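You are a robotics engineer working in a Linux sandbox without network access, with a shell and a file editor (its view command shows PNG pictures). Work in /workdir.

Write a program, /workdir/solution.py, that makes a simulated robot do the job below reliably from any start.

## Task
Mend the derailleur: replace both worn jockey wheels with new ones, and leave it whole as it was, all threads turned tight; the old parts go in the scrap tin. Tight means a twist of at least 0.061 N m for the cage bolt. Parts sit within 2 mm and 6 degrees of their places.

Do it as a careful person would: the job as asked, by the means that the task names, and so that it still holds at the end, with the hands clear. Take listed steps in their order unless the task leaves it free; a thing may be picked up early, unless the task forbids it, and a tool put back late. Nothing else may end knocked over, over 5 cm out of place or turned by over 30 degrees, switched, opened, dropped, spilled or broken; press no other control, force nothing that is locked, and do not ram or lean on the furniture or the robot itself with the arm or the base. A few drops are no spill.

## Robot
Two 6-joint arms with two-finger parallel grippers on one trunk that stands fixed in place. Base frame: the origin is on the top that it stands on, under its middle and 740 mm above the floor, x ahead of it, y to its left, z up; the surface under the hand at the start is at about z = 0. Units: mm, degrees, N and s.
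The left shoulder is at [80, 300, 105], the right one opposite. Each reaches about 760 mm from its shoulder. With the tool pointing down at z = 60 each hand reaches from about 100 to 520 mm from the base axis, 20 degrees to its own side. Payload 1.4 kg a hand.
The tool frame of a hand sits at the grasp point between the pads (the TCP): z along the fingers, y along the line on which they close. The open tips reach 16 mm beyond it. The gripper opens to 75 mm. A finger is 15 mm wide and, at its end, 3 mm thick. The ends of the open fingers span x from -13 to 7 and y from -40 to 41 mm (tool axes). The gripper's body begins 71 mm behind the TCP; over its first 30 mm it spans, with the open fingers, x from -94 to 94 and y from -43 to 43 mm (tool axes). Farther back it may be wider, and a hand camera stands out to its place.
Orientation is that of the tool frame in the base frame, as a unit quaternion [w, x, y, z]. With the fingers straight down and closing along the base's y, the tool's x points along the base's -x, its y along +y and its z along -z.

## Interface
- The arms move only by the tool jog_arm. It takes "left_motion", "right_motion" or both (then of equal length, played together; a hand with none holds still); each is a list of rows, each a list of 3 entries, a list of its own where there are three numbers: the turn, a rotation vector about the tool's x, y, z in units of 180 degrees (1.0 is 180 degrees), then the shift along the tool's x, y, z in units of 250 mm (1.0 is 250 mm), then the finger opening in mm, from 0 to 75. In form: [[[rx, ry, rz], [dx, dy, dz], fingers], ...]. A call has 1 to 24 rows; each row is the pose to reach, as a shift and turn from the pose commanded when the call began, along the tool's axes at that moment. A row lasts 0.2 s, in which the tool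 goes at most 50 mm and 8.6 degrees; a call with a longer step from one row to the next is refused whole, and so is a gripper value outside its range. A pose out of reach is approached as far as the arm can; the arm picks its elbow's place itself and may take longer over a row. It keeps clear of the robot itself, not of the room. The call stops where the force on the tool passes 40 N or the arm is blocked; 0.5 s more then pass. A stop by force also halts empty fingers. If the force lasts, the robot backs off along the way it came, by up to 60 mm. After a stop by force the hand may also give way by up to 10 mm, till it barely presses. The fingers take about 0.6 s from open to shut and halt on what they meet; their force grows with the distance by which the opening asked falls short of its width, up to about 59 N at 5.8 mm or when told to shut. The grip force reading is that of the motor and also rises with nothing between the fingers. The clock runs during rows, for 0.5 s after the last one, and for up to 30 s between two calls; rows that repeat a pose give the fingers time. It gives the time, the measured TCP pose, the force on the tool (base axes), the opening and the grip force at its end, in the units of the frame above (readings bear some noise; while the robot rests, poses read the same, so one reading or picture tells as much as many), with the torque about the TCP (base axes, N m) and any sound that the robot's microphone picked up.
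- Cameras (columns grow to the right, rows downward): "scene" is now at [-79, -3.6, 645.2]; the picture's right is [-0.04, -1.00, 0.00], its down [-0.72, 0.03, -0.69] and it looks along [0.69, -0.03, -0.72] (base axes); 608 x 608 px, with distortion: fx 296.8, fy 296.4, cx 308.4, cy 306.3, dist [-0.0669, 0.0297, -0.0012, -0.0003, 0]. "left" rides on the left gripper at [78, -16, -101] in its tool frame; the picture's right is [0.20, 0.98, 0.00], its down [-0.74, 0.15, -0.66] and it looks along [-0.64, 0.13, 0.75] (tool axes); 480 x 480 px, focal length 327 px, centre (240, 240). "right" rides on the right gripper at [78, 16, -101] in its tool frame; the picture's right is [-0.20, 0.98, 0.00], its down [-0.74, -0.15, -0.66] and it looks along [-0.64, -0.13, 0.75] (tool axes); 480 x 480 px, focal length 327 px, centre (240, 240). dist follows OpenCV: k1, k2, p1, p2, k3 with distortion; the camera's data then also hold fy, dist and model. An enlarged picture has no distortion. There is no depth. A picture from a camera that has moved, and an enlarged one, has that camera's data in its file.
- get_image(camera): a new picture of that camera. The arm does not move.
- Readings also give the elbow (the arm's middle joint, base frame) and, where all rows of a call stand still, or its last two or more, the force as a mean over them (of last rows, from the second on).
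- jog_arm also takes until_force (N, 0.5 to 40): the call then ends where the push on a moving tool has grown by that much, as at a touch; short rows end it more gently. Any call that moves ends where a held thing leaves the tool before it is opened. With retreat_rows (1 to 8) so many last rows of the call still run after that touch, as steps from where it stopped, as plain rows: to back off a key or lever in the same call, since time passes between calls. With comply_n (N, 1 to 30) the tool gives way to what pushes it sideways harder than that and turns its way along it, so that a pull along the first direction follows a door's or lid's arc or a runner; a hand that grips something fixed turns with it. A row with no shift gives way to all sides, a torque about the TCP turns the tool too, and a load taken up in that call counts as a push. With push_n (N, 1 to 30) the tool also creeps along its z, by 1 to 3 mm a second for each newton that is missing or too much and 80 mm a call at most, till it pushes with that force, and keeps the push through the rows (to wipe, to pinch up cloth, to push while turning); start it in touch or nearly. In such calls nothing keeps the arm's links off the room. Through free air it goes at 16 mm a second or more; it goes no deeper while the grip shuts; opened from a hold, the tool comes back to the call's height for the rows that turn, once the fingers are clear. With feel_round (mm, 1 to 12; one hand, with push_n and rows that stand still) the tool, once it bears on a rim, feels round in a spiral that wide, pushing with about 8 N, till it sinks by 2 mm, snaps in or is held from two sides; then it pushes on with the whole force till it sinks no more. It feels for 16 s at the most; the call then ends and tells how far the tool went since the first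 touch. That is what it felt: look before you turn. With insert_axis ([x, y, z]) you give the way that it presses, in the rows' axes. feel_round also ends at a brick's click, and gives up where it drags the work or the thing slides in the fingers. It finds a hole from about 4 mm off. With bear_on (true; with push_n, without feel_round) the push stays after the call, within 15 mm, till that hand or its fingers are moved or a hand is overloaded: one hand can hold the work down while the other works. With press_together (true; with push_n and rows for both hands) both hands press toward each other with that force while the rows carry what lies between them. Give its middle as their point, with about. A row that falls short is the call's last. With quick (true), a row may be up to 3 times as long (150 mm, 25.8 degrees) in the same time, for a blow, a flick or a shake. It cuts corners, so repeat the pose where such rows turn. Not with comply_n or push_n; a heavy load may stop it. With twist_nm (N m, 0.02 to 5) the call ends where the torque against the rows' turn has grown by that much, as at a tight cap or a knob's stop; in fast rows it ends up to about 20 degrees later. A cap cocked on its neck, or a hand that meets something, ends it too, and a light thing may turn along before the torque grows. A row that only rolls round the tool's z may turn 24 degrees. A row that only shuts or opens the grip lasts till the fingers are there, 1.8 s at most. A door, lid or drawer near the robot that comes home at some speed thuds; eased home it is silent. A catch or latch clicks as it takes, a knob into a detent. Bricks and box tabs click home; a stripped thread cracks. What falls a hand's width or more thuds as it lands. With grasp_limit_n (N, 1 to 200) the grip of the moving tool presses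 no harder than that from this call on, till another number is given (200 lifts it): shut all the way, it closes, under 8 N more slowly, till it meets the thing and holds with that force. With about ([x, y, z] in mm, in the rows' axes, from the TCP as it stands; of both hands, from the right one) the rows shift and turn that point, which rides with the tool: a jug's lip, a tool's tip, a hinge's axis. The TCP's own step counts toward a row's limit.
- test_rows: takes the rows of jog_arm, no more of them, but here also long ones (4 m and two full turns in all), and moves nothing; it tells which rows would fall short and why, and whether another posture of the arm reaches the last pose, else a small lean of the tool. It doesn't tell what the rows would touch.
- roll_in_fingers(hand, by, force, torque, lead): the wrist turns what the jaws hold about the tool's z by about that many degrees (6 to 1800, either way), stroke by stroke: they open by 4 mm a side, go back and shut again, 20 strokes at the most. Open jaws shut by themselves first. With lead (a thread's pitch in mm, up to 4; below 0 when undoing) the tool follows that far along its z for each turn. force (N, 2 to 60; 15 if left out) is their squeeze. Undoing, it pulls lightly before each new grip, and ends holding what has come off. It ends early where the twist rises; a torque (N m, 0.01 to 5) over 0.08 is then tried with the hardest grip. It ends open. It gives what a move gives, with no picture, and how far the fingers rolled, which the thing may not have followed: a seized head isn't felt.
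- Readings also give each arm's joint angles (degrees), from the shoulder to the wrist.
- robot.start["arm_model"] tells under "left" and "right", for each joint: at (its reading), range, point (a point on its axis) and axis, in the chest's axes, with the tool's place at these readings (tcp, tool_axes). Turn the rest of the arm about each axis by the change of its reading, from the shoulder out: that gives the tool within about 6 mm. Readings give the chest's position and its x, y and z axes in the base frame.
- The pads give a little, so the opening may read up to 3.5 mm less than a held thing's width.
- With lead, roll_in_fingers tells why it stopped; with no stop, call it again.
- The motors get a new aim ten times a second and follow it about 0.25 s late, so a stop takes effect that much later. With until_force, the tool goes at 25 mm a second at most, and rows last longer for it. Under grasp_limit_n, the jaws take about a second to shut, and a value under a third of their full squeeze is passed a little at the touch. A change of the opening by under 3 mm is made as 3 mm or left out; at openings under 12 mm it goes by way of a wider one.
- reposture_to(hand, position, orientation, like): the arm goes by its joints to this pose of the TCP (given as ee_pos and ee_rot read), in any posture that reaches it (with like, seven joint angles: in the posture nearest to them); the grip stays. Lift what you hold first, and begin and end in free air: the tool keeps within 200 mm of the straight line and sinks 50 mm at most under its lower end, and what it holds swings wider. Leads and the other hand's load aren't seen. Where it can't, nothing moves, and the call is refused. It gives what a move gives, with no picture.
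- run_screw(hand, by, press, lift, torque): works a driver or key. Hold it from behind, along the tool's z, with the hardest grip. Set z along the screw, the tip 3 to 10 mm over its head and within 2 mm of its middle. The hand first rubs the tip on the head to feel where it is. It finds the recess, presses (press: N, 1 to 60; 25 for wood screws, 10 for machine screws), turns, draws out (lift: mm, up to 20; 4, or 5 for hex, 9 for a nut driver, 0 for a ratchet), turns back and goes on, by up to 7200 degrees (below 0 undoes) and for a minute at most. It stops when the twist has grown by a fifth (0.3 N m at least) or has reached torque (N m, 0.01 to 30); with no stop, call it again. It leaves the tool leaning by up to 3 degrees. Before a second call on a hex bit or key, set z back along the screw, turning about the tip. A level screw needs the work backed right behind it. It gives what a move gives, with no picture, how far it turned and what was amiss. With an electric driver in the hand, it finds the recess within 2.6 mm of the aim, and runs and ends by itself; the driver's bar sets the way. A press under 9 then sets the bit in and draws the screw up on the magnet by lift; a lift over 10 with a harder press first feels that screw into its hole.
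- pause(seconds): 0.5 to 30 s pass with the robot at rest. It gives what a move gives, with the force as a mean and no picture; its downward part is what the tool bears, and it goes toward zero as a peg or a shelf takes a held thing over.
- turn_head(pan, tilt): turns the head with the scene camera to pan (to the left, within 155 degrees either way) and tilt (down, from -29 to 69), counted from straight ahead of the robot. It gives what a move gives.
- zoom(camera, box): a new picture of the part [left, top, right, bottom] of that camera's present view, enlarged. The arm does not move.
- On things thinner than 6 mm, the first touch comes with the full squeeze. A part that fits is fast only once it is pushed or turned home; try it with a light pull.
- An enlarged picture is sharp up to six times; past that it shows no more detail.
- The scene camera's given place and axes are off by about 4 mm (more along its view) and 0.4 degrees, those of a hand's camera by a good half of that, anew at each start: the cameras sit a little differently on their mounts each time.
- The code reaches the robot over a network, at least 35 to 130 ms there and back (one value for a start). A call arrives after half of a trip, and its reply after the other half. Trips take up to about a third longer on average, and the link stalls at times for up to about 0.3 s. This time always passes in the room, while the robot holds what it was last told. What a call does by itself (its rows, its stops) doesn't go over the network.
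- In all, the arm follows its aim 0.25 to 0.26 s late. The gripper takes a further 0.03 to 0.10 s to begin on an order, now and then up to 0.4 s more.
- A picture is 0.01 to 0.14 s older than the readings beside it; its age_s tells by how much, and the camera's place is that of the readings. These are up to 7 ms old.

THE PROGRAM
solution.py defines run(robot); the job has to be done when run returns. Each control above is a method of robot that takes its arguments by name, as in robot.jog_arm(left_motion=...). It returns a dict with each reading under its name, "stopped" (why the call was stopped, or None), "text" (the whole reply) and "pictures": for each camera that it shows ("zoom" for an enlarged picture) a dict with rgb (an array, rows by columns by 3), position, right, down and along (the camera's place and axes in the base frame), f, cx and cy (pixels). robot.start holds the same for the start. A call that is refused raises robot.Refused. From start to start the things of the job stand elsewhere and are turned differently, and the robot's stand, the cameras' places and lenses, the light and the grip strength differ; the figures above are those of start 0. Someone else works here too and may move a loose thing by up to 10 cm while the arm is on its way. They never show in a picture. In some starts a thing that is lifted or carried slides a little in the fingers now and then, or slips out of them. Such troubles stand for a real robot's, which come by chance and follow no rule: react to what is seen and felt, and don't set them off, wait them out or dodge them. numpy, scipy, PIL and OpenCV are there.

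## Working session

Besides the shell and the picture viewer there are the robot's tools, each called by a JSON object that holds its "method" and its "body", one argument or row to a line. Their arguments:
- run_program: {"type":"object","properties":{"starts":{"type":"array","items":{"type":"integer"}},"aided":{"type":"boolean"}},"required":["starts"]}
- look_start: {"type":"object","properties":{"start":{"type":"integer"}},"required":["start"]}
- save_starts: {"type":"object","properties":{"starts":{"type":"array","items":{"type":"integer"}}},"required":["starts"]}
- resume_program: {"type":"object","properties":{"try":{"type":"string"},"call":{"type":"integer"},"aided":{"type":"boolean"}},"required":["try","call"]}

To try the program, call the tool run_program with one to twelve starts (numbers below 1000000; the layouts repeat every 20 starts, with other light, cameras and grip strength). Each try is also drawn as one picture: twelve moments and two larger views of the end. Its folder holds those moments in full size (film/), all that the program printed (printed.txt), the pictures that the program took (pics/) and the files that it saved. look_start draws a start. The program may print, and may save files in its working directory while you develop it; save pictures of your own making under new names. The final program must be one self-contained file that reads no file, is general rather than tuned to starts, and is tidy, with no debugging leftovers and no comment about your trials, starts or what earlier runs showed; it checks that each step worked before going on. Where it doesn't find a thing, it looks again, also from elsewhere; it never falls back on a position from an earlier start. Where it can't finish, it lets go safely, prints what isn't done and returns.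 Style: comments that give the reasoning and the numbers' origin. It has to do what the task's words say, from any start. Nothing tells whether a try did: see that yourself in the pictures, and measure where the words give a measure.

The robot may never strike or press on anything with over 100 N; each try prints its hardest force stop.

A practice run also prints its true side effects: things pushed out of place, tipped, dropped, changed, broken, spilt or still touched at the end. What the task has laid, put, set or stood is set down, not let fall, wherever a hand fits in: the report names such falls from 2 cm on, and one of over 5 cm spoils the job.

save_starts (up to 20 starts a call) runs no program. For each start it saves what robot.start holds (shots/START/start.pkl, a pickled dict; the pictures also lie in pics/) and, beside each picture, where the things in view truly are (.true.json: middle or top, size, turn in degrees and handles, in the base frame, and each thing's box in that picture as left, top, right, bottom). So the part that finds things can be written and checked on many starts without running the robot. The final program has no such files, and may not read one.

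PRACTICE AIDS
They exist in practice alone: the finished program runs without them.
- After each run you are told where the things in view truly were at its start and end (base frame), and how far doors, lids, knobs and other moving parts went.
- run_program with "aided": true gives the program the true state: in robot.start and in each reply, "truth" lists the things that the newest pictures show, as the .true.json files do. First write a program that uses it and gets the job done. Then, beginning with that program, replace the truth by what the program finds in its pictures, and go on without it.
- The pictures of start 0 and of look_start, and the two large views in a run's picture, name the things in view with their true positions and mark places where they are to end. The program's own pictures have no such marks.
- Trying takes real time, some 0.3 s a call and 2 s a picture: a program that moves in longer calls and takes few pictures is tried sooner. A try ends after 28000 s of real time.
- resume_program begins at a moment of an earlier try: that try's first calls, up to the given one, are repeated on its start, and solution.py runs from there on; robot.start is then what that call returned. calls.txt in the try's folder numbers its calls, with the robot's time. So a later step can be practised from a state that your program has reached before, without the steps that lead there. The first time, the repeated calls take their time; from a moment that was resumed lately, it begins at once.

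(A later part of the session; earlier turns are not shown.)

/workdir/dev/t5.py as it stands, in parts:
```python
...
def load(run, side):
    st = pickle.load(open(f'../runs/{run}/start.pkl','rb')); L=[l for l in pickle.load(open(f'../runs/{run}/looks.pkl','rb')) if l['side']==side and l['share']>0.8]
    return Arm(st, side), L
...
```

```bash
cd /workdir/dev; cat p7_job.py devhooks.py full.py; cat lg.sh sum.sh sub.py
```

```text
# ----------------------------------------------------------------------------------------------
# The job.  The bolts need so little twist that the fingers turn them by their heads.
# ----------------------------------------------------------------------------------------------
LEAD = 0.8 / 360  # an M5 thread's rise in mm for each degree
THREAD = 2165.0   # degrees from tight to free: 4.8 mm of thread are in the post
TIGHT = 0.061     # N m, from the task


class Job(Handling):
    def __init__(self, robot):
        super().__init__(robot)
        self.out = [0.0, 0.0]  # degrees by which each bolt is undone

    def prepare(self):
        self.bench.survey()
        for hand in self.hands:
            self.park(hand)
        self.find_tin()
        for hand in reversed(self.hands):
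            self.use(hand)

    def make_room(self):
        """Where the tin leaves no room for a finger beside the bolts' holder, it is pushed a little way off."""
        tin = self.bench.tin
        hole = min(tin.inverse()(np.c_[HOLES, (0, 0)])[:, :2], key=lambda hole: (np.abs(hole) - TIN_HALF).max())
        gap, axis = max((abs(hole[axis]) - TIN_HALF[axis], axis) for axis in (0, 1))
        if gap < 15:  # an open finger reaches 13 mm from the bolt
            outward = tin.R[:, axis] * np.sign(hole[axis])
            start = vec(*(tin.p + (TIN_HALF[axis] + 14) * outward)[:2], HOLDER_TOP + 3.5)
            square = tin.yaw + 90 * (1 - axis)  # the shut fingers push with the back of one of them
            hand, yaw = min(((hand, hand.bearing(start) + wrap(square - hand.bearing(start), 180)) for hand in self.hands),
                            key=lambda way: way[0].strain(way[0].at(start, way[1])))
            self.use(hand)
            self.hover(hand, start, yaw, 0)
            hand.move(hand.at(start, yaw), 30)
            hand.settle(hand.at(start, yaw), 2, (-1, 1))
            hand.move(hand.at(start - (10 + 21 - gap) * outward, yaw), 15)  # 10 mm till it touches
            self.find_tin()

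    # -- the bolts ------------------------------------------------------------------------------
    def sweep(self, hand, place):
        """The widest range of headings, up to half a turn, over which a hand stands upright on a place."""
        yaws, best, run = hand.bearing(np.r_[place, 0]) + np.arange(-110, 111, 10), [0], []
        for yaw in yaws:
            run = run + [yaw] if hand.strain(tips_at(place, PLATE_Z + 8, yaw)) < 2.5 else []
            best = max(best, run, key=len)
        middle, half = (best[0] + best[-1]) / 2, min(90.0, max(0.0, (best[-1] - best[0]) / 2 - 5))
        return middle - half, middle + half

    def bolt_hand(self, index):
        """The hand that turns a bolt in the fewest strokes, of those that reach its hole in the holder,
        and the two headings of its strokes."""
        ways, bolt = [], self.bench.bolts[index]
        for hand in [hand for hand in self.hands if hand.load is bolt] or self.hands:
            low, high = self.sweep(hand, self.bench.posts[index])
            cost = self.approach(hand, bolt, self.holder_seats(bolt)[0].pose, 10)[0]
            ways.append((cost - (high - low) / 40 + 0.5 * (hand is not self.working), hand, low, high))
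        say("bolt hand", [(w[1].side, np.array([w[0], *w[2:]])) for w in ways])  # DEV
        return min(ways, key=lambda way: way[0])[1:]

    def see_hole(self, hand, index, least=0.4):
        """Where one of the plate's holes seems to be, if the plate lies on the posts as it should."""
        guess, hole = level(self.bench.plate.pose.p, PLATE_Z, self.bench.plate.pose.yaw), vec(0, 72 * index - 36, 0)
        view = hand.zoom(guess(hole), 20)
        fit = find_part(view, PLATE.shape, guess, spread_of((2, 2, 0.01), 0.01), self.bench.hulls(self.bench.parts[2:]), wide=5)
        note_fit("hole %d" % index, view, fit, guess)  # DEV
        if fit.share < least:
            raise Trouble("the cage plate is not on its posts")
        return fit.pose(hole)

    def tips_on(self, out):
        """The fingertips' height on a bolt that is so many degrees out: on its head, clear of the plate."""
        return PLATE_Z + 2.0 + 0.75 * LEAD * np.clip(out, 0, THREAD)

    def turn_bolt(self, index, degrees, **limit):
        """Turns a bolt out (or, below 0, in) stroke by stroke, and lets go.  Tells whether a limit on the twist ended it."""
        hand, low, high = self.bolt_hand(index)
        bolt, way, count = self.bench.bolts[index], np.sign(degrees), int(np.ceil(abs(degrees) / (high - low)))
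        first = low if way > 0 else high
        last = first + degrees / count
        self.use(hand)
        if hand.load is None:
            self.hover(hand, vec(*self.bench.posts[index], PLATE_Z + 15), first, BOLT.opening)
            self.bench.posts[index] = self.see_hole(hand, index)[:2]
            hand.move(tips_at(self.bench.posts[index], self.tips_on(self.out[index]), first), 30)
        for stroke in range(1, count + 1):
            place = self.bench.posts[index]
            if hand.load is None:
                hand.settle(tips_at(place, self.tips_on(self.out[index]), first), 1.5, (-0.9, 0.9), 8)
            hand.load, begin = None, hand.pose.yaw
            press = 1.0 if way < 0 and self.out[index] > THREAD / 2 else 0.0  # mm, so that the thread catches
            ended = hand.swing(place, self.tips_on(self.out[index] + last - first) - press, last, 0,
                               grasp_limit_n=FULL_GRIP, **limit)
            show(hand, "stroke %d %d" % (index, self.out[index]))  # DEV
            if abs(hand.width - BOLT.width) > 2.5:
                raise Trouble("the %s is not between the fingers" % bolt.name)
            self.out[index] += wrap(hand.pose.yaw - begin - 90 * way) + 90 * way
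            bolt.pose = level(place, BOLT_Z + LEAD * np.clip(self.out[index], 0, THREAD))
            if ended or stroke == count:
                hand.fingers(BOLT.opening)
                hand.move(hand.pose.shifted(z=12), 40)
                return ended
            hand.swing(place, self.tips_on(self.out[index]), first, BOLT.opening)
            if stroke % 4 == 1 and hand.look():
                with suppress(Trouble):  # the derailleur gives way a little in its cradle
                    self.bench.posts[index] = self.see_hole(hand, index)[:2]

    def undo(self, index, out):
        """Turns a bolt till it is about so many degrees out."""
        if self.out[index] < out - 20:
            self.turn_bolt(index, out - self.out[index])

    def lifts_free(self, hand, index):
        """Lifts a held bolt out of its hole.  A plate that came along by 5 mm would seem to lie 3.5 mm aside."""
        hand.look()
        start, before = hand.pose, self.see_hole(hand, index, 0)
        for rise in (5, 13):
            stopped = hand.move(start.shifted(z=rise), 15)
            hand.look()
            moved = norm(self.see_hole(hand, index, 0) - before)
            say("lift test %.1f, rose %.1f" % (moved, hand.pose.p[2] - start.p[2]))  # DEV
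            if stopped or moved > 2:
                return False
        return hand.pose.p[2] > start.p[2] + 7

    def unscrew(self, index):
        """Undoes a bolt and stands it in the holder.  A free bolt is easily upset, so its thread is to end
        in the middle of a stroke after which the fingers keep hold of it."""
        bolt, (hand, low, high) = self.bench.bolts[index], self.bolt_hand(index)
        if bolt.pose.p[2] >= BOLT_Z and hand.load is None:
            self.use(hand)
            self.undo(index, THREAD - (high - low) / 2)
            self.grasp(hand, bolt, low)
            hand.swing(self.bench.posts[index], hand.pose(vec(0, 0, TIP_Z))[2], high, 0)
            show(hand, "last stroke %d %d" % (index, self.out[index]))  # DEV
            self.out[index] += high - low
            start = hand.pose
            if not self.lifts_free(hand, index):
                raise self.put_back(hand, start)
        self.move_part(bolt, self.holder_seats(bolt))

    def start_bolt(self, index):
        """Sets a bolt into its hole and gives it half of its turns, which leave the plate free to shift."""
        bolt, (hand, low, high) = self.bench.bolts[index], self.bolt_hand(index)
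        if bolt.pose.p[2] < BOLT_Z or hand.load:
            self.use(hand)
            if hand.load is None:
                self.take(hand, bolt, self.approach(hand, bolt, bolt.pose)[1])
                self.see_load(hand)
            self.hover(hand, vec(*self.bench.posts[index], PLATE_Z + 16), high)
            self.bench.posts[index] = self.see_hole(hand, index)[:2]
            mouth = BOLT_Z + LEAD * THREAD
            self.insert(hand, Seat(level(self.bench.posts[index], mouth), PLATE_Z - mouth), high)
            self.out[index], bolt.pose = THREAD, level(self.bench.posts[index], mouth)
        if self.out[index] > THREAD / 2 + 20:
            self.turn_bolt(index, THREAD / 2 - self.out[index])

    def tighten(self, index):
        """Runs a bolt in till the twist rises, nips it up with twice the twist that is asked for, and then
        checks that it stands up to a third more than that.  The fingers slip before it can be stripped."""
        bolt = self.bench.bolts[index]
        self.start_bolt(index)
        if not self.turn_bolt(index, -1.5 * THREAD, twist_nm=1.3 * TIGHT):
            self.out[index], bolt.pose = THREAD, level(bolt.pose.p, BOLT_Z + LEAD * THREAD)
            self.unscrew(index)
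            raise Trouble("the thread of the %s did not catch" % bolt.name)
        say("tight at", self.out[index])  # DEV
        self.out[index] = 0.0
        self.turn_bolt(index, -120, twist_nm=2 * TIGHT)
        if not self.turn_bolt(index, -120, twist_nm=1.3 * TIGHT):
            raise Trouble("the %s is not tight" % bolt.name)
        check(self, self.working, bolt)  # DEV

    # -- the plate and the wheels ---------------------------------------------------------------
    def plate_off(self):
        """Lays the plate on its rails, or on the mat where the tin is in the way."""
        plate, rails = self.bench.plate, level(RAILS, RAIL_TOP + 3)
        clear = room_between(rails(PLATE.outline), placed(TIN_HULL, self.bench.tin)) > 3
        self.carry(plate, lambda: [Seat(rails)] if clear else self.spots(plate))

    def scrap(self, index):
        wheel, other = self.bench.worn[index], self.bench.worn[1 - index]

        def seats():
            places = [self.bench.tin(vec(x, 0, TIN_FLOOR + 4)) for x in (-26, 26)]
            return [Seat(Pose(place)) for place in places if norm(place - other.pose.p) > 30]

        if wheel.pose.p[2] > WHEEL_Z - 2:
            wheel.pose = level(self.bench.posts[index], WHEEL_Z)
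        if not self.bench.in_tin(wheel):
            self.carry(wheel, seats)

    def fit_wheel(self, index):
        self.carry(self.bench.new[index], lambda: [Seat(level(self.bench.posts[index], WHEEL_Z), 9.2)], [index])

    def plate_on(self):
        def seats():
            a, b = self.bench.posts
            return [Seat(level((a + b) / 2, PLATE_Z, np.degrees(np.arctan2(a[0] - b[0], b[1] - a[1]))), 1.6)]

        if self.bench.plate.pose.p[2] > WHEEL_Z:  # it lies askew on the cage, and is to be taken flat
            self.plate_off()
        self.carry(self.bench.plate, seats, [0, 1])
        if not self.plate_sits(self.working):
            raise Trouble("the cage plate did not sit on its posts")

    def plate_sits(self, hand):
        """Each hole has to lie over the middle of its wheel, as seen from two sides.  An end that stands on
        its post instead of round it is 1.6 mm high, and so seems to lie in different places."""
        plate, offsets, slants = self.bench.plate, [], []
        for yaw in self.sweep(hand, plate.pose.p[:2]):
            self.hover(hand, plate.pose.p + up(18), yaw, 75)
            for index, wheel in enumerate(self.bench.new):
                hole = self.see_hole(hand, index)
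                view = hand.zoom(wheel.pose.p, 24)
                fit = find_part(view, NEW.shape, level(wheel.pose.p, WHEEL_Z), spread_of((2, 2, 0.01), (0.01, 0.01, 4)),
                                placed(PLATE.hull, plate.pose), TEETH, 4)
                note_fit("wheel %d" % index, view, fit)  # DEV
                if fit.share < 0.4:
                    raise Trouble("the %s does not lie flat under the plate" % wheel.name)
                sight = view.camera.p - hole
                offsets.append((hole - fit.pose.p)[:2])
                slants.append(sight[:2] / sight[2])
        offsets, slants = np.array(offsets), np.array(slants)
        apart = slants[:2] - slants[2:]
        heights = ((offsets[2:] - offsets[:2]) * apart).sum(1) / (apart ** 2).sum(1)
        say("plate heights", heights, offsets.ravel(), np.ravel(self.bench.posts))  # DEV
        return heights.max() < 1.0 and np.linalg.norm(offsets, axis=1).max() < 1.6  # both have 0.3 mm of play

    def steps(self):
        """The first bolt stays half in while the other is worked, so that the plate is always held."""
        return [("finding the board", self.prepare),
                ("making room at the holder", self.make_room),
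                ("easing the right cage bolt", self.undo, 0, THREAD / 2),
                ("taking out the left cage bolt", self.unscrew, 1),
                ("taking out the right cage bolt", self.unscrew, 0),
                ("taking off the cage plate", self.plate_off),
                ("scrapping the right worn wheel", self.scrap, 0),
                ("scrapping the left worn wheel", self.scrap, 1),
                ("fitting the right new wheel", self.fit_wheel, 0),
                ("fitting the left new wheel", self.fit_wheel, 1),
                ("putting the cage plate back", self.plate_on),
                ("starting the right cage bolt", self.start_bolt, 0),
                ("starting the left cage bolt", self.start_bolt, 1),
                ("tightening the left cage bolt", self.tighten, 1),
                ("tightening the right cage bolt", self.tighten, 0)]

    def get_clear(self):
        """After trouble the working hand lets go of all but a load, and rises."""
        hand = self.working
        if hand:
            if hand.load is None:
                hand.fingers(min(75, hand.width + 12))
            hand.move(hand.pose.shifted(z=max(0.0, CLEAR_Z - hand.place[2])), 40)

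    def attempt(self, step, *arguments):
        """Tries a step up to four times; each step takes up the work from wherever it stands."""
        trouble = None
        for _ in range(4):
            try:
                if isinstance(trouble, Lost) and trouble.part.kind is not BOLT:
                    self.seek(trouble.part)
                return step(*arguments)
            except (Trouble, self.robot.Refused) as new_trouble:
                trouble = new_trouble
                say("TROUBLE", trouble, CALLS)  # DEV
                snapshot(self)  # DEV
            with suppress(Trouble, self.robot.Refused):
                self.get_clear()
        raise trouble

    def do(self, first=0):
        steps = self.steps()
        for number, (name, *step) in enumerate(steps):
            if number < first:  # DEV
                continue  # DEV
            say("STEP", number, name, CALLS)  # DEV
            checkpoint("%d" % number, self.robot, self)  # DEV
            try:
                self.attempt(*step)
            except (Trouble, self.robot.Refused) as trouble:
                print("Stopped: %s.  Not done: %s." % (trouble, "; ".join(name for name, *_ in steps[number:])))
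                break
        else:
            print("Both jockey wheels are replaced and both bolts are tight.")
        for last_step in (self.lay_aside, self.withdraw):
            try:
                self.attempt(last_step)
            except (Trouble, self.robot.Refused) as trouble:
                print("Not cleared away: %s." % trouble)

# ---- development hooks ----
import pickle, time as _time
np.set_printoptions(precision=2, suppress=True, linewidth=200)
LOOKS = []
VERBOSE = 0
def say(*a):
    with open('dev.txt', 'a') as f: print(*a, file=f)
def draw(view, fits, name):
    im = cv2.resize(view.rgb, None, fx=2, fy=2, interpolation=cv2.INTER_CUBIC)
    for fit in fits:
        if hasattr(fit, 'pixels'):
            for u, g in zip(fit.pixels, fit.agree):
                cv2.circle(im, tuple(int(v) for v in np.round((u * 2 + .5) * 16)), 22, (0, 255, 0) if g else (255, 0, 255), -1, cv2.LINE_AA, 4)
    cv2.imwrite(name, im[..., ::-1], [cv2.IMWRITE_JPEG_QUALITY, 90])
def note_look(hand, view, fit, guess, chi):
    n = len(LOOKS); tip = hand.mount.inverse()(vec(0, 0, TIP_Z))
    LOOKS.append(dict(rgb=cv2.imencode('.jpg', view.rgb, [cv2.IMWRITE_JPEG_QUALITY, 97])[1], side=hand.side, f=view.f, centre=view.centre, p=view.camera.p, R=view.camera.R, mp=hand.mount.p, mR=hand.mount.R, width=hand.width, q=hand.q, t=hand.reply['time'], info=fit.information, n=fit.agreeing, share=fit.share, heading=hand.heading.copy(), bp=hand.bench.board.p, bR=hand.bench.board.R))
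    if VERBOSE > 0 or chi < 0 or chi > 20: say('  look', n, hand.side, 't', hand.reply['time'], 'fit', fit.agreeing, round(fit.share, 2), 'tip', fit.pose(tip), 'surprise', fit.pose(tip) - guess(tip), 'yaw %.1f tilt %.1f' % (hand.pose.yaw, hand.pose.tilt), 'chi %.0f' % chi)
    if chi < 0 or chi > 20: draw(view, [fit], 'look%03d.jpg' % n)
def note_settle(hand, miss, change, urge):
    if VERBOSE > 1: say('    settle', -miss, 'change', change, 'urge', urge.max())
def show(hand, tag=''):
    r = hand.reply
    say(tag, hand.side[0], 't', r['time'], 'tip', hand.pose(vec(0, 0, TIP_Z)), 'yaw %.1f tilt %.1f' % (hand.pose.yaw, hand.pose.tilt), 'w', hand.width, 'grip', r[hand.side + '_gripper_force'], 'F', hand.force, 'T', r[hand.side + '_wrist_torque'], r['stopped'] or '', extra(r))
def extra(r):
    return ' | '.join(l for l in r['text'].split('\n') if not l.startswith(('left_', 'right_', 'time', 'chest', 'head', 'left joints', 'right joints')))
def truth(robot, *names, cam='scene', box=None):
    r = robot.get_image(camera=cam) if box is None else robot.zoom(camera=cam, box=box)
    for o in r.get('truth', []):
        if 'centre' in o and any(n in o['name'] for n in names): say('   truth', o['name'], o['centre'], o['yaw'], o['tilt'])
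SENDS = []
def note_send(hand, batch, options, reply):
    CALLS[1] = reply['time']; q0 = hand.q.copy(); c0 = hand.command_q(); cs = []; c = c0
    for b in batch: c = hand.joints_at(b, c); cs.append(c)
    hand.read(reply)
    SENDS.append(dict(side=hand.side, q0=q0, c0=c0, cs=np.array(cs), q1=hand.q.copy(), t=reply['time'], opt=options, w=hand.width, F=hand.force, T=reply[hand.side + '_wrist_torque'], stopped=reply['stopped']))
def save():
    pickle.dump(SENDS, open('sends.pkl', 'wb'))
    pickle.dump(LOOKS, open('looks.pkl', 'wb'))

CALLS = [0, 0]
class Counted:
    def __init__(self, robot): self._r = robot; self.start = robot.start; self.Refused = robot.Refused
    def __getattr__(self, name):
        f = getattr(self._r, name)
        def g(**k):
            r = f(**k); CALLS[0] += 1
            if 'truth' in r: self.truth = r['truth']
            return r
        return g
def checkpoint(name, robot, obj):
    class P(pickle.Pickler):
        def persistent_id(self, o):
            if o is robot: return 'robot'
            if isinstance(o, type) and globals().get(o.__name__) is o and o.__module__ == Pose.__module__: return o.__name__
            for k in ('NEW', 'WORN', 'PLATE', 'BOLT'):
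                if o is globals()[k]: return k
    with open('ck_%s.pkl' % name, 'wb') as f: P(f).dump((CALLS[0], obj))
    say('CHECKPOINT', name, 'call', CALLS[0])
def restore(path, robot):
    class U(pickle.Unpickler):
        def persistent_load(self, i): return robot if i == 'robot' else globals()[i]
    CALLS[0], obj = U(open(path, 'rb')).load()
    return obj
FITS = []
def note_fit(name, view, fit, guess=None):
    n = len(FITS)
    FITS.append(dict(name=name, rgb=cv2.imencode('.jpg', view.rgb, [cv2.IMWRITE_JPEG_QUALITY, 97])[1], f=view.f, centre=view.centre, cp=view.camera.p, cR=view.camera.R, hidden=np.packbits(view.hidden), ratio=view.mat_ratio, p=fit.pose.p, R=fit.pose.R, gp=guess and guess.p, gR=guess and guess.R))
    d = guess.step_to(fit.pose) if guess else np.zeros(6)
    say('  fit', n, name, fit.agreeing, round(fit.share, 2), fit.pose.p, 'yaw %.1f tilt %.1f' % (fit.pose.yaw, fit.pose.tilt), 'moved', d[:3], np.degrees(d[3:]))
    draw(view, [fit], 'fit%03d.jpg' % n)
def check(job, hand, part):
    r = job.robot.get_image(camera=hand.side); b = job.bench.board.p
    key = {id(NEW): 'red', id(WORN): 'worn', id(PLATE): 'plate', id(BOLT): 'bolt'}[id(part.kind)]
    say('DONE', part.name, part.pose.p, 't', hand.reply['time'], 'calls', CALLS[0], [(o['centre'], o['yaw'], o['tilt']) for o in r.get('truth', []) if 'centre' in o and key in o['name']])
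_save0 = save
def save():
    _save0(); pickle.dump(FITS, open('fits.pkl', 'wb'))

def snapshot(job):
    r = job.robot.zoom(camera='scene', box=[150, 200, 470, 520])
    say('   snapshot', [(o['name'], o.get('centre'), o.get('yaw'), o.get('tilt')) for o in r.get('truth', [])])
    if job.working: job.robot.get_image(camera=job.working.side)
def run(robot):
    robot = Counted(robot)
    try: Job(robot).do()
    finally: save()
#!/bin/bash
sed 's/np.float64//g' /workdir/runs/$1/dev.txt | grep -v "^CHECKPOINT\|^bolt hand" | cut -c1-${2:-200}
#!/bin/bash
for d in /workdir/runs/$1_start*; do r=$(basename $d); echo "== $r"; /workdir/dev/lg.sh $r 160 | awk '/^TROUBLE/{print; h=0} /^tight at/{printf "tight %d; ", $3} /^plate heights/{printf "heights %s %s %s; ", $3,$4,$5} /^  home/{printf "%s%s:%d; ", substr($2,1,1),substr($3 $4,1,6), h; h=0} /^   hop/{h++} END{print ""}'; done
def sub(f, a, b):
    s=open(f).read(); assert s.count(a)==1, (f, a, s.count(a)); open(f,'w').write(s.replace(a,b))
def between(f, a, b, new):
    s=open(f).read(); i=s.index(a); j=s.index(b,i) if b else len(s); open(f,'w').write(s[:i]+new+s[j:])
```

```bash
cd /workdir; ls runs/036_start99; cat runs/036_start99/printed.txt | head; ls shots | head -30; python3 - <<'E'
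import json,glob
f=sorted(glob.glob('/workdir/shots/0/**/*.true.json',recursive=True)); print(f)
for x in f:
    if 'scene' in x:
        d=json.load(open(x))
        for o in (d if isinstance(d,list) else d.get('things',d)): print(o)
E
```

```text
calls.txt
ck_0.pkl
ck_1.pkl
ck_10.pkl
ck_11.pkl
ck_12.pkl
ck_13.pkl
ck_14.pkl
ck_2.pkl
ck_3.pkl
ck_4.pkl
ck_5.pkl
ck_6.pkl
ck_7.pkl
ck_8.pkl
ck_9.pkl
dev.txt
film
film.png
fit000.jpg
fit001.jpg
fit002.jpg
fit003.jpg
fit004.jpg
fit005.jpg
fit006.jpg
fit007.jpg
fit008.jpg
fit009.jpg
fit010.jpg
fit011.jpg
fit012.jpg
fit013.jpg
fit014.jpg
fit015.jpg
fit016.jpg
fit017.jpg
fit018.jpg
fit019.jpg
fit020.jpg
fit021.jpg
fit022.jpg
fit023.jpg
fit024.jpg
fit025.jpg
fit026.jpg
fit027.jpg
fit028.jpg
fit029.jpg
fit030.jpg
fit031.jpg
fit032.jpg
fit033.jpg
fit034.jpg
fit035.jpg
fit036.jpg
fit037.jpg
fit038.jpg
fit039.jpg
fit040.jpg
fit041.jpg
fit042.jpg
fit043.jpg
fit044.jpg
fit045.jpg
fit046.jpg
fit047.jpg
fit048.jpg
fit049.jpg
fit050.jpg
fit051.jpg
fit052.jpg
fit053.jpg
fit054.jpg
fit055.jpg
fit056.jpg
fit057.jpg
fit058.jpg
fit059.jpg
fit060.jpg
fit061.jpg
fit062.jpg
fit063.jpg
fit064.jpg
fit065.jpg
fit066.jpg
fit067.jpg
fit068.jpg
fit069.jpg
fit070.jpg
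fit071.jpg
fits.pkl
looks.pkl
pics
printed.txt
sends.pkl
solution.py
Both jockey wheels are replaced and both bolts are tight.
0
1
10
11
12
13
14
15
16
17
18
19
2
3
4
5
6
7
8
9
['/workdir/shots/0/pics/000_left.true.json', '/workdir/shots/0/pics/000_right.true.json', '/workdir/shots/0/pics/000_scene.true.json']
{'name': 'red jockey wheel', 'centre': [265.0, 90.0, 25.0], 'size': [48.0, 48.0, 8.0], 'yaw': -90.0, 'tilt': 0, 'foot_top_z': [21.0, 29.0], 'box': [253, 379, 275, 399]}
{'name': 'red jockey wheel', 'centre': [265.0, 175.0, 25.0], 'size': [48.0, 48.0, 8.0], 'yaw': -90.0, 'tilt': 0, 'foot_top_z': [21.0, 29.0], 'box': [217, 380, 238, 401]}
{'name': 'silver cage plate', 'centre': [295.0, -55.0, 56.0], 'size': [96.0, 24.0, 4.0], 'yaw': -90.0, 'tilt': 0, 'foot_top_z': [54.0, 58.0], 'box': [305, 362, 347, 373]}
{'name': 'worn jockey wheel', 'centre': [295.0, -19.0, 50.0], 'size': [48.0, 48.0, 8.0], 'yaw': -90.0, 'tilt': 0, 'foot_top_z': [46.0, 54.0], 'box': [300, 362, 321, 379]}
{'name': 'worn jockey wheel', 'centre': [295.0, -91.0, 50.0], 'size': [48.0, 48.0, 8.0], 'yaw': -90.0, 'tilt': 0, 'foot_top_z': [46.0, 54.0], 'box': [334, 360, 352, 378]}
{'name': 'scrap tin', 'top': [380.0, -270.0, 13.0], 'size': [94.0, 119.0], 'yaw': -90.0}
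{'name': 'scrap tin', 'centre': [380.0, -270.0, 22.0], 'size': [100.0, 125.0, 26.0], 'yaw': -90.0, 'tilt': 0, 'foot_top_z': [9.0, 35.0], 'box': [380, 322, 431, 366]}
{'name': 'yellow hex driver', 'centre': [420.0, -165.0, 71.0], 'size': [78.0, 17.0, 124.0], 'yaw': -90.0, 'tilt': 0, 'foot_top_z': [9.0, 133.0], 'box': [351, 302, 384, 328]}
{'name': 'derailleur job board', 'centre': [335.0, -55.0, 25.0], 'size': [560.0, 270.0, 49.0], 'yaw': -90.0, 'tilt': 0, 'foot_top_z': [0.0, 49.0], 'box': [201, 320, 453, 423]}
{'name': 'long-cage derailleur', 'centre': [349.0, -30.0, 32.0], 'size': [149.0, 135.0, 47.0], 'yaw': -90.0, 'tilt': 0, 'foot_top_z': [9.0, 56.0], 'box': [285, 334, 347, 376]}
{'name': 'derailleur leaflet', 'centre': [594.0, -30.0, 133.0], 'size': [420.0, 193.0, 265.0], 'yaw': -91.0, 'tilt': 0, 'foot_top_z': [0.0, 265.0], 'box': [228, 209, 387, 321]}
```

View /workdir/start0/pics/000_scene.png

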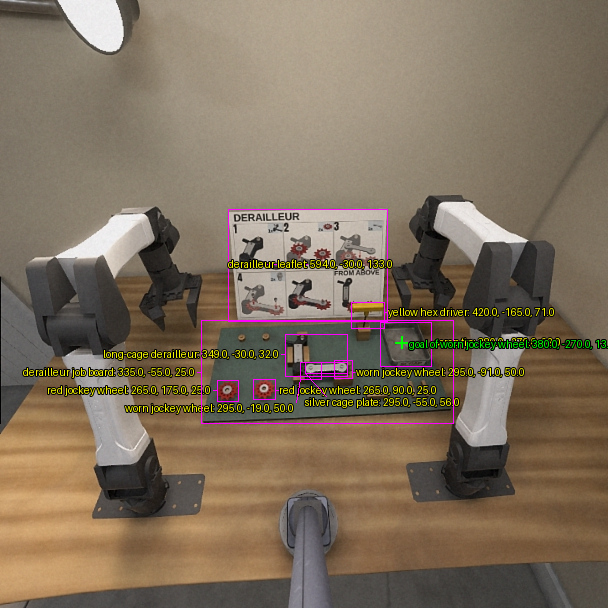

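```bash
cd /workdir; ls -d runs/03[01]*; tail -45 runs/030*/solution.py; sed 's/np.float64//g' runs/030*/dev.txt | cut -c1-200 | head -90
```

```text
runs/030_start12
runs/031_start12
    say('CHECKPOINT', name, 'call', CALLS[0])
def restore(path, robot):
    class U(pickle.Unpickler):
        def persistent_load(self, i): return robot if i == 'robot' else globals()[i]
    CALLS[0], obj = U(open(path, 'rb')).load()
    return obj
FITS = []
def note_fit(name, view, fit, guess=None):
    n = len(FITS)
    FITS.append(dict(name=name, rgb=cv2.imencode('.jpg', view.rgb, [cv2.IMWRITE_JPEG_QUALITY, 97])[1], f=view.f, centre=view.centre, cp=view.camera.p, cR=view.camera.R, hidden=np.packbits(view.hidden), ratio=view.mat_ratio, p=fit.pose.p, R=fit.pose.R, gp=guess and guess.p, gR=guess and guess.R))
    d = guess.step_to(fit.pose) if guess else np.zeros(6)
    say('  fit', n, name, fit.agreeing, round(fit.share, 2), fit.pose.p, 'yaw %.1f tilt %.1f' % (fit.pose.yaw, fit.pose.tilt), 'moved', d[:3], np.degrees(d[3:]))
    draw(view, [fit], 'fit%03d.jpg' % n)
def check(job, hand, part):
    r = job.robot.get_image(camera=hand.side); b = job.bench.board.p
    key = {id(NEW): 'red', id(WORN): 'worn', id(PLATE): 'plate', id(BOLT): 'bolt'}[id(part.kind)]
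    say('DONE', part.name, part.pose.p, 't', hand.reply['time'], 'calls', CALLS[0], [(o['centre'], o['yaw'], o['tilt']) for o in r.get('truth', []) if 'centre' in o and key in o['name']])
_save0 = save
def save():
    _save0(); pickle.dump(FITS, open('fits.pkl', 'wb'))

def snapshot(job):
    r = job.robot.zoom(camera='scene', box=[150, 200, 470, 520])
    say('   snapshot', [(o['name'], o.get('centre'), o.get('yaw'), o.get('tilt')) for o in r.get('truth', [])])
    if job.working: job.robot.get_image(camera=job.working.side)
def run(robot):
    robot = Counted(robot)
    try:
        job = restore('/workdir/runs/029_start12/ck_14.pkl', robot)
        hand = job.turn_bolt(0, -1, 230); hand2, low, high = job.bolt_hand(0); place = job.bench.posts[0]
        def yaw():
            r = robot.zoom(camera='right', box=[180, 240, 300, 360])
            return [(o['centre'][2], o['yaw']) for o in r.get('truth', []) if 'bolt' in o['name'] and o['centre'][1] < -120]
        for stroke in range(4):
            hand.swing(place, (60, 60), (low, high), BOLT.opening); hand.look()
            hand.settle(tips_at(place, 60, high), 1.5, (-0.9, 0.9), 8)
            hand.fingers(0); say('stroke', stroke, hand.place, hand.twist, hand.width, yaw())
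            ys = np.linspace(high, low, 10)
            for a, b in zip(ys[:-1], ys[1:]):
                hand.follow([tips_at(place, 60, y) for y in np.linspace(a, b, 4)[1:]], 0, rest=False); t0 = hand.twist
                ts = []
                for k in range(2):
                    hand.send([hand.command] * 3); ts.append(hand.twist)
                say('  yaw %.0f' % hand.pose.yaw, t0, ts, 'roll lag %.2f' % (hand.command_q()[ROLL] - hand.q[ROLL]), hand.width, yaw())
    finally: save()
bolt hand [('right', array([ -3.86, -57.67, 122.33])), ('left', array([14.28,  0.  ,  0.  ]))]
  fit 0 hole 0 31 0.78 [-40.48   0.95  58.  ] yaw -0.8 tilt 0.0 moved [-0.85  1.2   0.  ] [-0.  0. -0.]
stroke 0 940 r t 1134.6 tip [-37.81 -40.03  60.38] yaw -57.9 tilt 1.1 w 6.9 grip 54.1 F [ 2.4 -0.7  0.7] T [-0.1, 0.03, 0.03]  stops so far: 1, the hardest at 40 N
  fit 1 hole 0 21 0.68 [-40.59   0.81  58.  ] yaw -0.8 tilt 0.0 moved [-0.95  1.07 -0.  ] [ 0. -0. -0.]
stroke 0 760 r t 1144.5 tip [-39.77 -36.74  61.27] yaw -57.7 tilt 0.3 w 6.6 grip 53.8 F [2.7 0.  1.2] T [0.0, -0.02, 0.01]  stops so far: 1, the hardest at 40 N
stroke 0 580 r t 1152.7 tip [-39.73 -37.45  60.2 ] yaw -57.7 tilt 0.6 w 6.6 grip 53.8 F [2.6 0.4 1. ] T [-0.04, 0.01, 0.08]  stops so far: 1, the hardest at 40 N
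stroke 0 400 r t 1160.8 tip [-40.05 -37.4   60.39] yaw -57.7 tilt 0.5 w 6.6 grip 54.1 F [2.3 1.8 1.1] T [-0.02, 0.01, 0.05]  stops so far: 1, the hardest at 40 N
bolt hand [('right', array([ -3.86, -57.35, 122.65])), ('left', array([14.28,  0.  ,  0.  ]))]
stroke 0 [-40.89 -34.82  59.33] 0.0 6.6 [(57.0, 89.0)]
  yaw 103 0.05 [0.05, 0.05] roll lag 0.64 6.6 [(58.0, 68.0)]
  yaw 83 0.06 [0.06, 0.05] roll lag 0.62 6.6 [(57.0, 48.0)]
  yaw 63 0.02 [0.01, 0.05] roll lag 0.57 6.6 [(57.0, 29.0)]
  yaw 43 0.03 [0.02, 0.06] roll lag 0.48 6.6 [(57.0, 8.0)]
  yaw 23 0.05 [0.05, 0.04] roll lag 0.47 6.6 [(57.0, -12.0)]
  yaw 3 0.04 [0.09, 0.05] roll lag 0.42 6.6 [(57.0, -31.0)]
  yaw -17 -0.02 [0.0, 0.08] roll lag 0.64 6.6 [(57.0, -51.0)]
  yaw -37 0.08 [0.09, 0.07] roll lag 0.79 6.6 [(57.0, -71.0)]
  yaw -57 0.11 [0.12, 0.12] roll lag 1.16 6.6 [(57.0, -89.0)]
stroke 1 [-40.27 -35.83  59.54] 0.0 6.6 [(57.0, -89.0)]
  yaw 103 0.11 [0.12, 0.09] roll lag 0.95 6.6 [(57.0, -98.0)]
  yaw 83 0.26 [0.14, 0.13] roll lag 1.22 6.9 [(57.0, -105.0)]
  yaw 63 0.1 [0.13, 0.06] roll lag 1.08 6.9 [(57.0, -105.0)]
  yaw 43 0.13 [0.1, 0.1] roll lag 1.18 6.0 [(57.0, -106.0)]
  yaw 23 0.26 [0.19, 0.14] roll lag 1.21 6.3 [(57.0, -120.0)]
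  yaw 4 0.15 [0.14, 0.17] roll lag 1.34 6.9 [(57.0, -122.0)]
  yaw -17 0.07 [0.04, 0.02] roll lag 0.60 6.6 [(57.0, -122.0)]
  yaw -37 0.21 [0.2, 0.13] roll lag 1.29 6.3 [(57.0, -123.0)]
  yaw -56 0.19 [0.14, 0.15] roll lag 1.62 6.9 [(57.0, -124.0)]
stroke 2 [-40.94 -35.43  60.16] 0.04 6.9 [(57.0, -124.0)]
  yaw 103 0.12 [0.09, 0.07] roll lag 0.83 6.9 [(57.0, -125.0)]
  yaw 83 0.19 [0.18, 0.16] roll lag 1.16 6.0 [(57.0, -125.0)]
  yaw 64 0.2 [0.18, 0.15] roll lag 1.49 6.9 [(57.0, -127.0)]
  yaw 43 0.07 [0.09, 0.09] roll lag 0.91 6.9 [(57.0, -127.0)]
  yaw 23 0.12 [0.14, 0.14] roll lag 0.96 6.0 [(57.0, -127.0)]
  yaw 4 0.22 [0.16, 0.15] roll lag 1.38 6.6 [(57.0, -128.0)]
  yaw -17 0.08 [0.12, 0.08] roll lag 0.66 6.9 [(57.0, -129.0)]
  yaw -37 0.08 [0.08, 0.08] roll lag 0.69 6.0 [(57.0, -129.0)]
  yaw -56 0.21 [0.17, 0.2] roll lag 1.45 6.6 [(57.0, -130.0)]
stroke 3 [-40.84 -35.23  59.44] 0.04 6.9 [(57.0, -130.0)]
  yaw 103 0.15 [0.09, 0.07] roll lag 0.54 6.9 [(57.0, -131.0)]
  yaw 83 0.13 [0.13, 0.09] roll lag 0.97 6.6 [(57.0, -131.0)]
  yaw 63 0.16 [0.17, 0.17] roll lag 1.21 6.9 [(57.0, -132.0)]
  yaw 43 0.1 [0.11, 0.13] roll lag 1.10 7.2 [(57.0, -132.0)]
  yaw 23 0.13 [0.11, 0.11] roll lag 0.81 6.6 [(57.0, -132.0)]
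  yaw 4 0.22 [0.16, 0.16] roll lag 1.58 6.9 [(57.0, -133.0)]
  yaw -17 0.14 [0.13, 0.13] roll lag 1.22 7.2 [(57.0, -133.0)]
  yaw -37 0.12 [0.1, 0.1] roll lag 1.14 6.6 [(57.0, -133.0)]
  yaw -56 0.19 [0.15, 0.15] roll lag 1.67 6.9 [(57.0, -133.0)]
```

```bash
cd /workdir; dev/lg.sh 036_start91 230 | sed -n '/STEP 13/,$p'; dev/sum.sh 036
```

```text
STEP 13 tightening the left cage bolt [652, 1141.6]
  fit 65 hole 1 43 0.93 [-40.85   0.01  58.  ] yaw -0.9 tilt 0.0 moved [-0.9  -0.68  0.  ] [0. 0. 0.]
stroke 1 1083 r t 1162.3 tip [-37.65  34.7   62.01] yaw -27.1 tilt 0.7 w 6.6 grip 57.8 F [3.4 3.6 0.9] T [-0.15, 0.03, 0.07]  
  fit 66 hole 1 29 1.0 [-40.95   0.18  58.  ] yaw -0.9 tilt 0.0 moved [-0.99 -0.51  0.  ] [0. 0. 0.]
stroke 1 912 r t 1173.6 tip [-37.91  34.72  60.66] yaw -26.9 tilt 0.2 w 6.9 grip 58.2 F [ 2.8  2.4 -0.3] T [-0.07, -0.03, 0.04]  
stroke 1 741 r t 1183.7 tip [-38.7   34.67  60.93] yaw -26.8 tilt 0.3 w 6.9 grip 58.4 F [2.8 3.5 0.4] T [-0.11, 0.02, 0.06]  
stroke 1 570 r t 1193.8 tip [-37.63  34.03  61.37] yaw -27.3 tilt 0.2 w 7.3 grip 58.5 F [2.5 3.  0.1] T [-0.1, -0.03, 0.06]  
stroke 1 399 r t 1203.1 tip [-38.27  34.56  61.14] yaw -27.3 tilt 0.4 w 6.9 grip 58.0 F [ 1.8  3.7 -0.5] T [-0.05, 0.02, 0.06]  
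  fit 67 hole 1 31 1.0 [-40.93   0.1   58.  ] yaw -0.9 tilt 0.0 moved [-0.98 -0.59  0.  ] [0. 0. 0.]
stroke 1 228 r t 1210.9 tip [-39.3   36.55  60.13] yaw 86.7 tilt 0.1 w 6.9 grip 58.3 F [1.6 2.7 0.2] T [0.06, -0.04, -0.07] stopped in row 7 (right hand): the torque grew by the amount asked; the commanded pose is now the measured
tight at 171.48957932605754
  fit 68 hole 1 43 0.93 [-40.64  -0.67  58.  ] yaw -0.9 tilt 0.0 moved [-0.68 -1.36  0.  ] [0. 0. 0.]
stroke 1 0 r t 1228.7 tip [-37.59  35.38  60.58] yaw 23.7 tilt 0.3 w 6.6 grip 58.1 F [ 1.3  2.6 -0.5] T [-0.06, -0.02, -0.01]  
  fit 69 hole 1 47 0.96 [-40.55  -0.21  58.  ] yaw -0.9 tilt 0.0 moved [-0.59 -0.9   0.  ] [ 0. -0.  0.]
stroke 1 -119 r t 1250.4 tip [-39.98  34.65  60.84] yaw 86.1 tilt 0.4 w 6.6 grip 58.2 F [3.6 4.3 2.8] T [-0.02, -0.06, -0.11] stopped in row 6 (right hand): the torque grew by the amount asked; the commanded pose is now the measur
DONE left cage bolt [-39.96  35.78  50.  ] t 1253.7 calls 699 [([295.0, 30.0, 57.0], -6.0, 0), ([295.0, -42.0, 59.0], -14.0, 0)]
STEP 14 tightening the right cage bolt [699, 1253.7]
  fit 70 hole 0 35 0.74 [-37.93  -1.12  58.  ] yaw -0.9 tilt 0.0 moved [ 2.02 -1.81 -0.  ] [ 0. -0.  0.]
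stroke 0 1081 r t 1273.9 tip [-38.   -37.46  62.24] yaw -33.9 tilt 0.3 w 6.6 grip 58.4 F [2.6 2.6 0.4] T [-0.05, -0.02, 0.05]  
  fit 71 hole 0 18 0.64 [-38.87  -1.22  58.  ] yaw -0.9 tilt 0.0 moved [ 1.08 -1.9  -0.  ] [ 0. -0.  0.]
stroke 0 910 r t 1287.2 tip [-39.14 -37.62  62.53] yaw -33.8 tilt 0.4 w 5.9 grip 57.9 F [2.  2.1 0.4] T [-0.04, -0.01, 0.08]  
stroke 0 739 r t 1297.5 tip [-39.04 -37.39  61.51] yaw -34.0 tilt 0.1 w 6.9 grip 57.5 F [2.9 2.8 0.5] T [-0.04, 0.01, 0.05]  
stroke 0 568 r t 1308.2 tip [-39.25 -37.31  61.79] yaw -34.0 tilt 0.1 w 6.9 grip 57.8 F [3.  2.7 0.2] T [-0.03, 0.01, 0.04]  
stroke 0 397 r t 1317.5 tip [-39.19 -37.3   61.68] yaw -33.5 tilt 0.2 w 6.9 grip 57.7 F [ 2.3  2.9 -0.3] T [-0.06, 0.03, 0.09]  
  fit 72 hole 0 16 0.5 [-38.87  -0.91  58.  ] yaw -0.9 tilt 0.0 moved [ 1.08 -1.6   0.  ] [-0.  0.  0.]
stroke 0 227 r t 1332.5 tip [-39.46 -36.82  61.13] yaw -34.0 tilt 0.3 w 6.9 grip 57.9 F [ 1.3  0.8 -0.1] T [0.03, -0.06, 0.05]  
stroke 0 56 r t 1339.9 tip [-39.95 -36.98  61.61] yaw 70.5 tilt 0.4 w 5.9 grip 57.9 F [2.1 2.3 2.2] T [-0.02, -0.05, -0.08] stopped in row 7 (right hand): the torque grew by the amount asked; the commanded pose is now the measured
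tight at -9.779165873922949
  fit 73 hole 0 31 0.67 [-38.87  -0.81  58.  ] yaw -0.9 tilt 0.0 moved [ 1.08 -1.49  0.  ] [0. 0. 0.]
stroke 0 0 r t 1355.7 tip [-38.67 -37.38  60.76] yaw 122.6 tilt 0.4 w 5.9 grip 58.0 F [2.5 3.8 1.7] T [0.03, -0.14, -0.09] stopped in row 5 (right hand): the torque grew by the amount asked; the commanded pose is now the measured 
  fit 74 hole 0 39 0.7 [-37.84  -1.32  58.  ] yaw -0.9 tilt 0.0 moved [ 2.11 -2.01  0.  ] [-0.  0.  0.]
stroke 0 -14 r t 1369.9 tip [-39.23 -37.1   59.64] yaw 130.8 tilt 0.3 w 6.6 grip 58.0 F [1.1 2.5 2.1] T [-0.02, -0.05, -0.04] stopped in row 3 (right hand): the torque grew by the amount asked; the commanded pose is now the measur
DONE right cage bolt [-38.43 -37.32  50.  ] t 1373.2 calls 753 [([294.0, 30.0, 57.0], -7.0, 0), ([295.0, -42.0, 57.0], -28.0, 0)]
== 036_start82
lcagebo:2; rcagebo:1; rnewwhe:7; lnewwhe:1; cplate[:3; heights [0.28 0.08] [; rcagebo:2; lcagebo:3; tight -17; tight 35; 
== 036_start85
lcagebo:1; rcagebo:1; rnewwhe:6; lnewwhe:1; cplate[:4; heights [0.29 0.29] [-0.49; rcagebo:2; lcagebo:4; tight 5; tight 47; 
== 036_start90
lcagebo:1; rcagebo:1; rnewwhe:1; lnewwhe:7; cplate[:2; heights [0.27 0.07] [; rcagebo:2; lcagebo:2; tight -9; tight 45; 
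== 036_start91
lcagebo:1; rcagebo:2; rnewwhe:1; lnewwhe:3; cplate[:4; heights [0.31 0.03] [-0.03; rcagebo:2; lcagebo:16; tight 171; tight -9; 
== 036_start94
lcagebo:1; rcagebo:1; TROUBLE the fingers do not get down beside the right new wheel [328, 607.3]
rnewwhe:1; lnewwhe:3; cplate[:25; heights [1.76 1.87] [-1.2; TROUBLE the cage plate did not sit on its posts [630, 1027.1]
cplate[:6; heights [0.28 0.06] [; TROUBLE the fingers do not get down beside the right cage bolt [768, 1211.9]
rcagebo:2; lcagebo:2; tight -18; tight -5; 
== 036_start96
lcagebo:1; rcagebo:1; rnewwhe:1; lnewwhe:1; TROUBLE the cage plate does not go into its place [642, 1071.4]
cplate[:6; heights [0.27 0.34] [-0.26; rcagebo:2; lcagebo:2; tight -8; tight 4; 
== 036_start97
lcagebo:1; rcagebo:8; rnewwhe:1; lnewwhe:1; cplate[:4; heights [0.28 0.28] [; rcagebo:2; lcagebo:2; tight -5; tight -20; 
== 036_start99
lcagebo:2; rcagebo:1; rnewwhe:2; lnewwhe:1; cplate[:2; heights [0.36 0.27] [; rcagebo:2; lcagebo:4; tight -2; tight -11; 
```

```bash
cd /workdir; grep -l "do not get down" runs/03[2356]*/dev.txt; dev/lg.sh 036_start94 200 | grep -B6 -A3 "do not get down"; cat dev/sends.py; cd dev; python3 sends.py 036_start94 590 608; python3 sends.py 036_start94 1196 1212
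```

```text
runs/032_start32/dev.txt
runs/033_start47/dev.txt
runs/036_start94/dev.txt
STEP 8 fitting the right new wheel [307, 570.5]
choose right new wheel [0.67 1.11] right [-40.44 -36.22  50.  ] ((69.50434724007692), (45.0274829286418))
  fit 29 post 0 88 1.0 [-41.24 -36.46  56.  ] yaw -0.0 tilt 0.0 moved [-0.8  -0.24  0.  ] [ 0. -0. -0.]
choose right new wheel [0.67 1.12] right [-41.24 -36.46  50.  ] ((69.50434724007692), (45.124663713899196))
  tin [ -20. -135.    9.] -6.0 -0.00 [0. 0. 0.]
  fit 30 right new wheel 210 0.9 [-69.64 144.92  24.76] yaw -8.3 tilt 0.2 moved [ 0.36 -0.08 -0.24] [ 0.21 -0.05 -8.25]
TROUBLE the fingers do not get down beside the right new wheel [328, 607.3]
   snapshot [('red jockey wheel', [215.0, 90.0, 25.0], -90.0, 0), ('red jockey wheel', [215.0, 175.0, 25.0], -90.0, 0), ('silver cage plate', [194.0, 5.0, 11.0], -90.0, 0), ('cage bolt', [190.0, -156.
choose right new wheel [0.67 1.12] right [-41.24 -36.46  50.  ] ((69.45421386941305), (45.124663713899196))
  fit 31 post 0 87 0.99 [-41.25 -36.47  56.  ] yaw 0.0 tilt 0.0 moved [-0.01 -0.02  0.  ] [ 0. -0.  0.]
--
  fit 76 wheel 0 113 0.85 [-40.14 -36.46  50.  ] yaw -0.4 tilt 0.0 moved [0. 0. 0.] [0. 0. 0.]
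  fit 77 hole 1 60 0.83 [-39.52  -0.81  58.  ] yaw 0.6 tilt 0.0 moved [-0.16 -0.48 -0.  ] [-0. -0.  0.]
  fit 78 wheel 1 102 0.91 [-39.54  35.12  50.  ] yaw 15.1 tilt 0.0 moved [0. 0. 0.] [0. 0. 0.]
plate heights [0.28 0.06] [ 0.31 -0.1  -0.43  0.03  0.46  0.27 -0.36  0.07] [-39.71 -35.79 -39.96  35.96]
STEP 11 starting the right cage bolt [755, 1181.6]
  tin [ -20. -135.    9.] -6.0 0.54 [-5.   2.5  0. ]
TROUBLE the fingers do not get down beside the right cage bolt [768, 1211.9]
   snapshot [('red jockey wheel', [245.0, -91.0, 50.0], -115.0, 0), ('red jockey wheel', [246.0, -19.0, 50.0], -165.0, 0), ('silver cage plate', [246.0, -55.0, 56.0], -90.0, 0), ('cage bolt', [190.0, 
  tin [ -20. -135.    9.] -6.0 0.33 [0. 0. 0.]
holds right cage bolt [ 0.43  0.   24.34] r t 1233.5 tip [ -94.56 -129.1    28.34] yaw -1.3 tilt 0.4 w 7.0 grip 42.0 F [-0.6  0.   0.5] T [0.0, 0.02, -0.04]  
import pickle, sys, numpy as np
np.set_printoptions(precision=2, suppress=True, linewidth=200)
run=sys.argv[1]; S=pickle.load(open('/workdir/runs/%s/sends.pkl'%run,'rb'))
for a,b in zip(sys.argv[2::2],sys.argv[3::2]):
    for s in S:
        if float(a)<=s['t']<=float(b): print(s['side'][0], s['t'], len(s['cs']), 'dq', s['q1']-s['q0'], 'q1-c', s['q1']-s['cs'][-1], 'w', s['w'], 'F', s['F'], 'T', s['T'], (s['stopped'] or '')[:40])
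    print()
r 590.7 8 dq [-0.06  1.13  5.58 -4.77 -0.14 -0.05] q1-c [-0.11  0.09  0.24 -0.04  0.05 -0.05] w 62.3 F [2.8 6.9 0.6] T [-0.07, -0.02, -0.02] 
r 593.4 7 dq [ 0.05 -0.15  4.34 -4.04  0.03  0.05] q1-c [-0.04  0.32  0.55 -0.36  0.03  0.05] w 62.3 F [1.5 5.7 0.5] T [-0.02, 0.0, -0.03] 
r 594.8 4 dq [-0.03 -0.49  0.38 -0.3  -0.01 -0.03] q1-c [-0.03  0.18  0.38 -0.3  -0.01 -0.03] w 62.3 F [1.1 2.8 0.6] T [0.01, -0.07, -0.01] 
r 596.2 4 dq [ 0.01 -0.47  0.75 -0.47  0.12  0.01] q1-c [ 0.01 -0.06  0.75 -0.47  0.12  0.01] w 62.3 F [1.  1.2 0.6] T [-0.01, -0.05, -0.02] 
r 598.0 6 dq [ 0.09 -0.03 -0.81  0.59  0.02  0.09] q1-c [ 0.05 -0.65  0.87 -0.55  0.17  0.09] w 62.3 F [-0.8 -1.1 -0.5] T [-0.01, -0.02, -0.02] 
r 600.1 8 dq [-0.01  0.27  1.41 -1.42 -0.02 -0.17] q1-c [-0.01 -0.37  0.08  0.24  0.14 -0.11] w 62.3 F [-2.6 -4.7 -2.1] T [-0.01, 0.0, 0.02] 
r 601.7 4 dq [-0.04  0.06 -0.04 -0.18 -0.04 -0.04] q1-c [-0.04 -0.3  -0.04  0.03  0.15 -0.04] w 62.3 F [0.6 1.9 0.2] T [0.0, -0.01, 0.01] 
r 603.1 4 dq [ 0.05  0.33 -0.86  0.78 -0.02 -0.11] q1-c [ 0.05  0.01 -0.86  0.78 -0.02 -0.11] w 62.3 F [-4.  -9.6 -1.9] T [0.01, -0.02, -0.03] 
r 604.5 4 dq [ 0.    0.17 -0.16  0.3   0.07  0.  ] q1-c [ 0.   -0.34 -0.16  0.3   0.07  0.  ] w 62.3 F [-2.  -6.5 -2. ] T [0.05, -0.01, 0.0] 
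r 605.8 4 dq [ 0.04  0.34 -0.24 -0.07 -0.16 -0.06] q1-c [ 0.04 -0.09 -0.24  0.18  0.06 -0.06] w 62.3 F [-3.2 -7.2 -1.1] T [0.06, -0.01, 0.02] 
r 607.3 4 dq [-0.12  0.21 -0.83  0.55 -0.1  -0.03] q1-c [-0.12 -0.02 -0.83  0.55 -0.1  -0.03] w 62.3 F [1.1 2.3 0.8] T [-0.04, 0.0, -0.01] 

r 1197.0 24 dq [93.15 -3.77 11.58 -8.42 -0.74 -4.72] q1-c [ 0.24 -0.24  0.5  -0.04 -0.16  0.02] w 18.7 F [ 2.2 -0.2  0.1] T [-0.02, 0.01, 0.03] 
r 1199.0 7 dq [ 0.13  1.66  5.52 -7.26  0.14  0.49] q1-c [ 0.28  0.14  0.36 -0.35 -0.02  0.43] w 18.7 F [2.4 0.5 0.5] T [0.02, 0.03, 0.03] 
r 1201.2 7 dq [-0.02  0.74  1.86 -2.71  0.04 -0.38] q1-c [ 0.07  0.09 -0.2   0.17  0.07 -0.09] w 18.7 F [1.5 0.4 0.1] T [0.0, 0.02, 0.04] 
r 1202.8 5 dq [ 0.   -0.18  0.2  -0.27 -0.04  0.15] q1-c [ 0.07 -0.51 -0.94  1.26  0.05  0.06] w 18.7 F [1.5 0.6 4.4] T [0.01, -0.05, 0.03] 
r 1204.7 6 dq [ 0.    0.04 -0.01 -0.03 -0.    0.  ] q1-c [ 0.04 -0.49 -0.92  1.31  0.1   0.04] w 18.7 F [1.4 0.3 5.6] T [0.01, -0.06, 0.0] 
r 1206.5 6 dq [ 0.02 -0.02  0.01  0.   -0.    0.02] q1-c [ 0.06 -0.5  -0.91  1.31  0.1   0.05] w 18.7 F [-0.1 -0.6  6. ] T [0.01, -0.09, 0.03] 
r 1208.3 6 dq [-0.02  0.14 -0.12  0.12  0.07 -0.02] q1-c [ 0.02 -0.36 -1.02  1.43  0.17  0.06] w 18.7 F [-0.3 -0.1  5.7] T [0.07, -0.08, -0.01] 
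r 1210.2 6 dq [-0.06 -0.01  0.01  0.    0.   -0.06] q1-c [-0.02 -0.37 -1.01  1.43  0.16 -0.02] w 18.7 F [ 1.  -0.1  4.5] T [0.04, -0.07, 0.02] 
r 1211.9 6 dq [-0.01 -0.09  0.06 -0.07  0.04  0.09] q1-c [-0.01 -0.46 -0.95  1.36  0.19  0.09] w 18.7 F [1.  0.4 5.1] T [0.02, -0.05, 0.04] 
```

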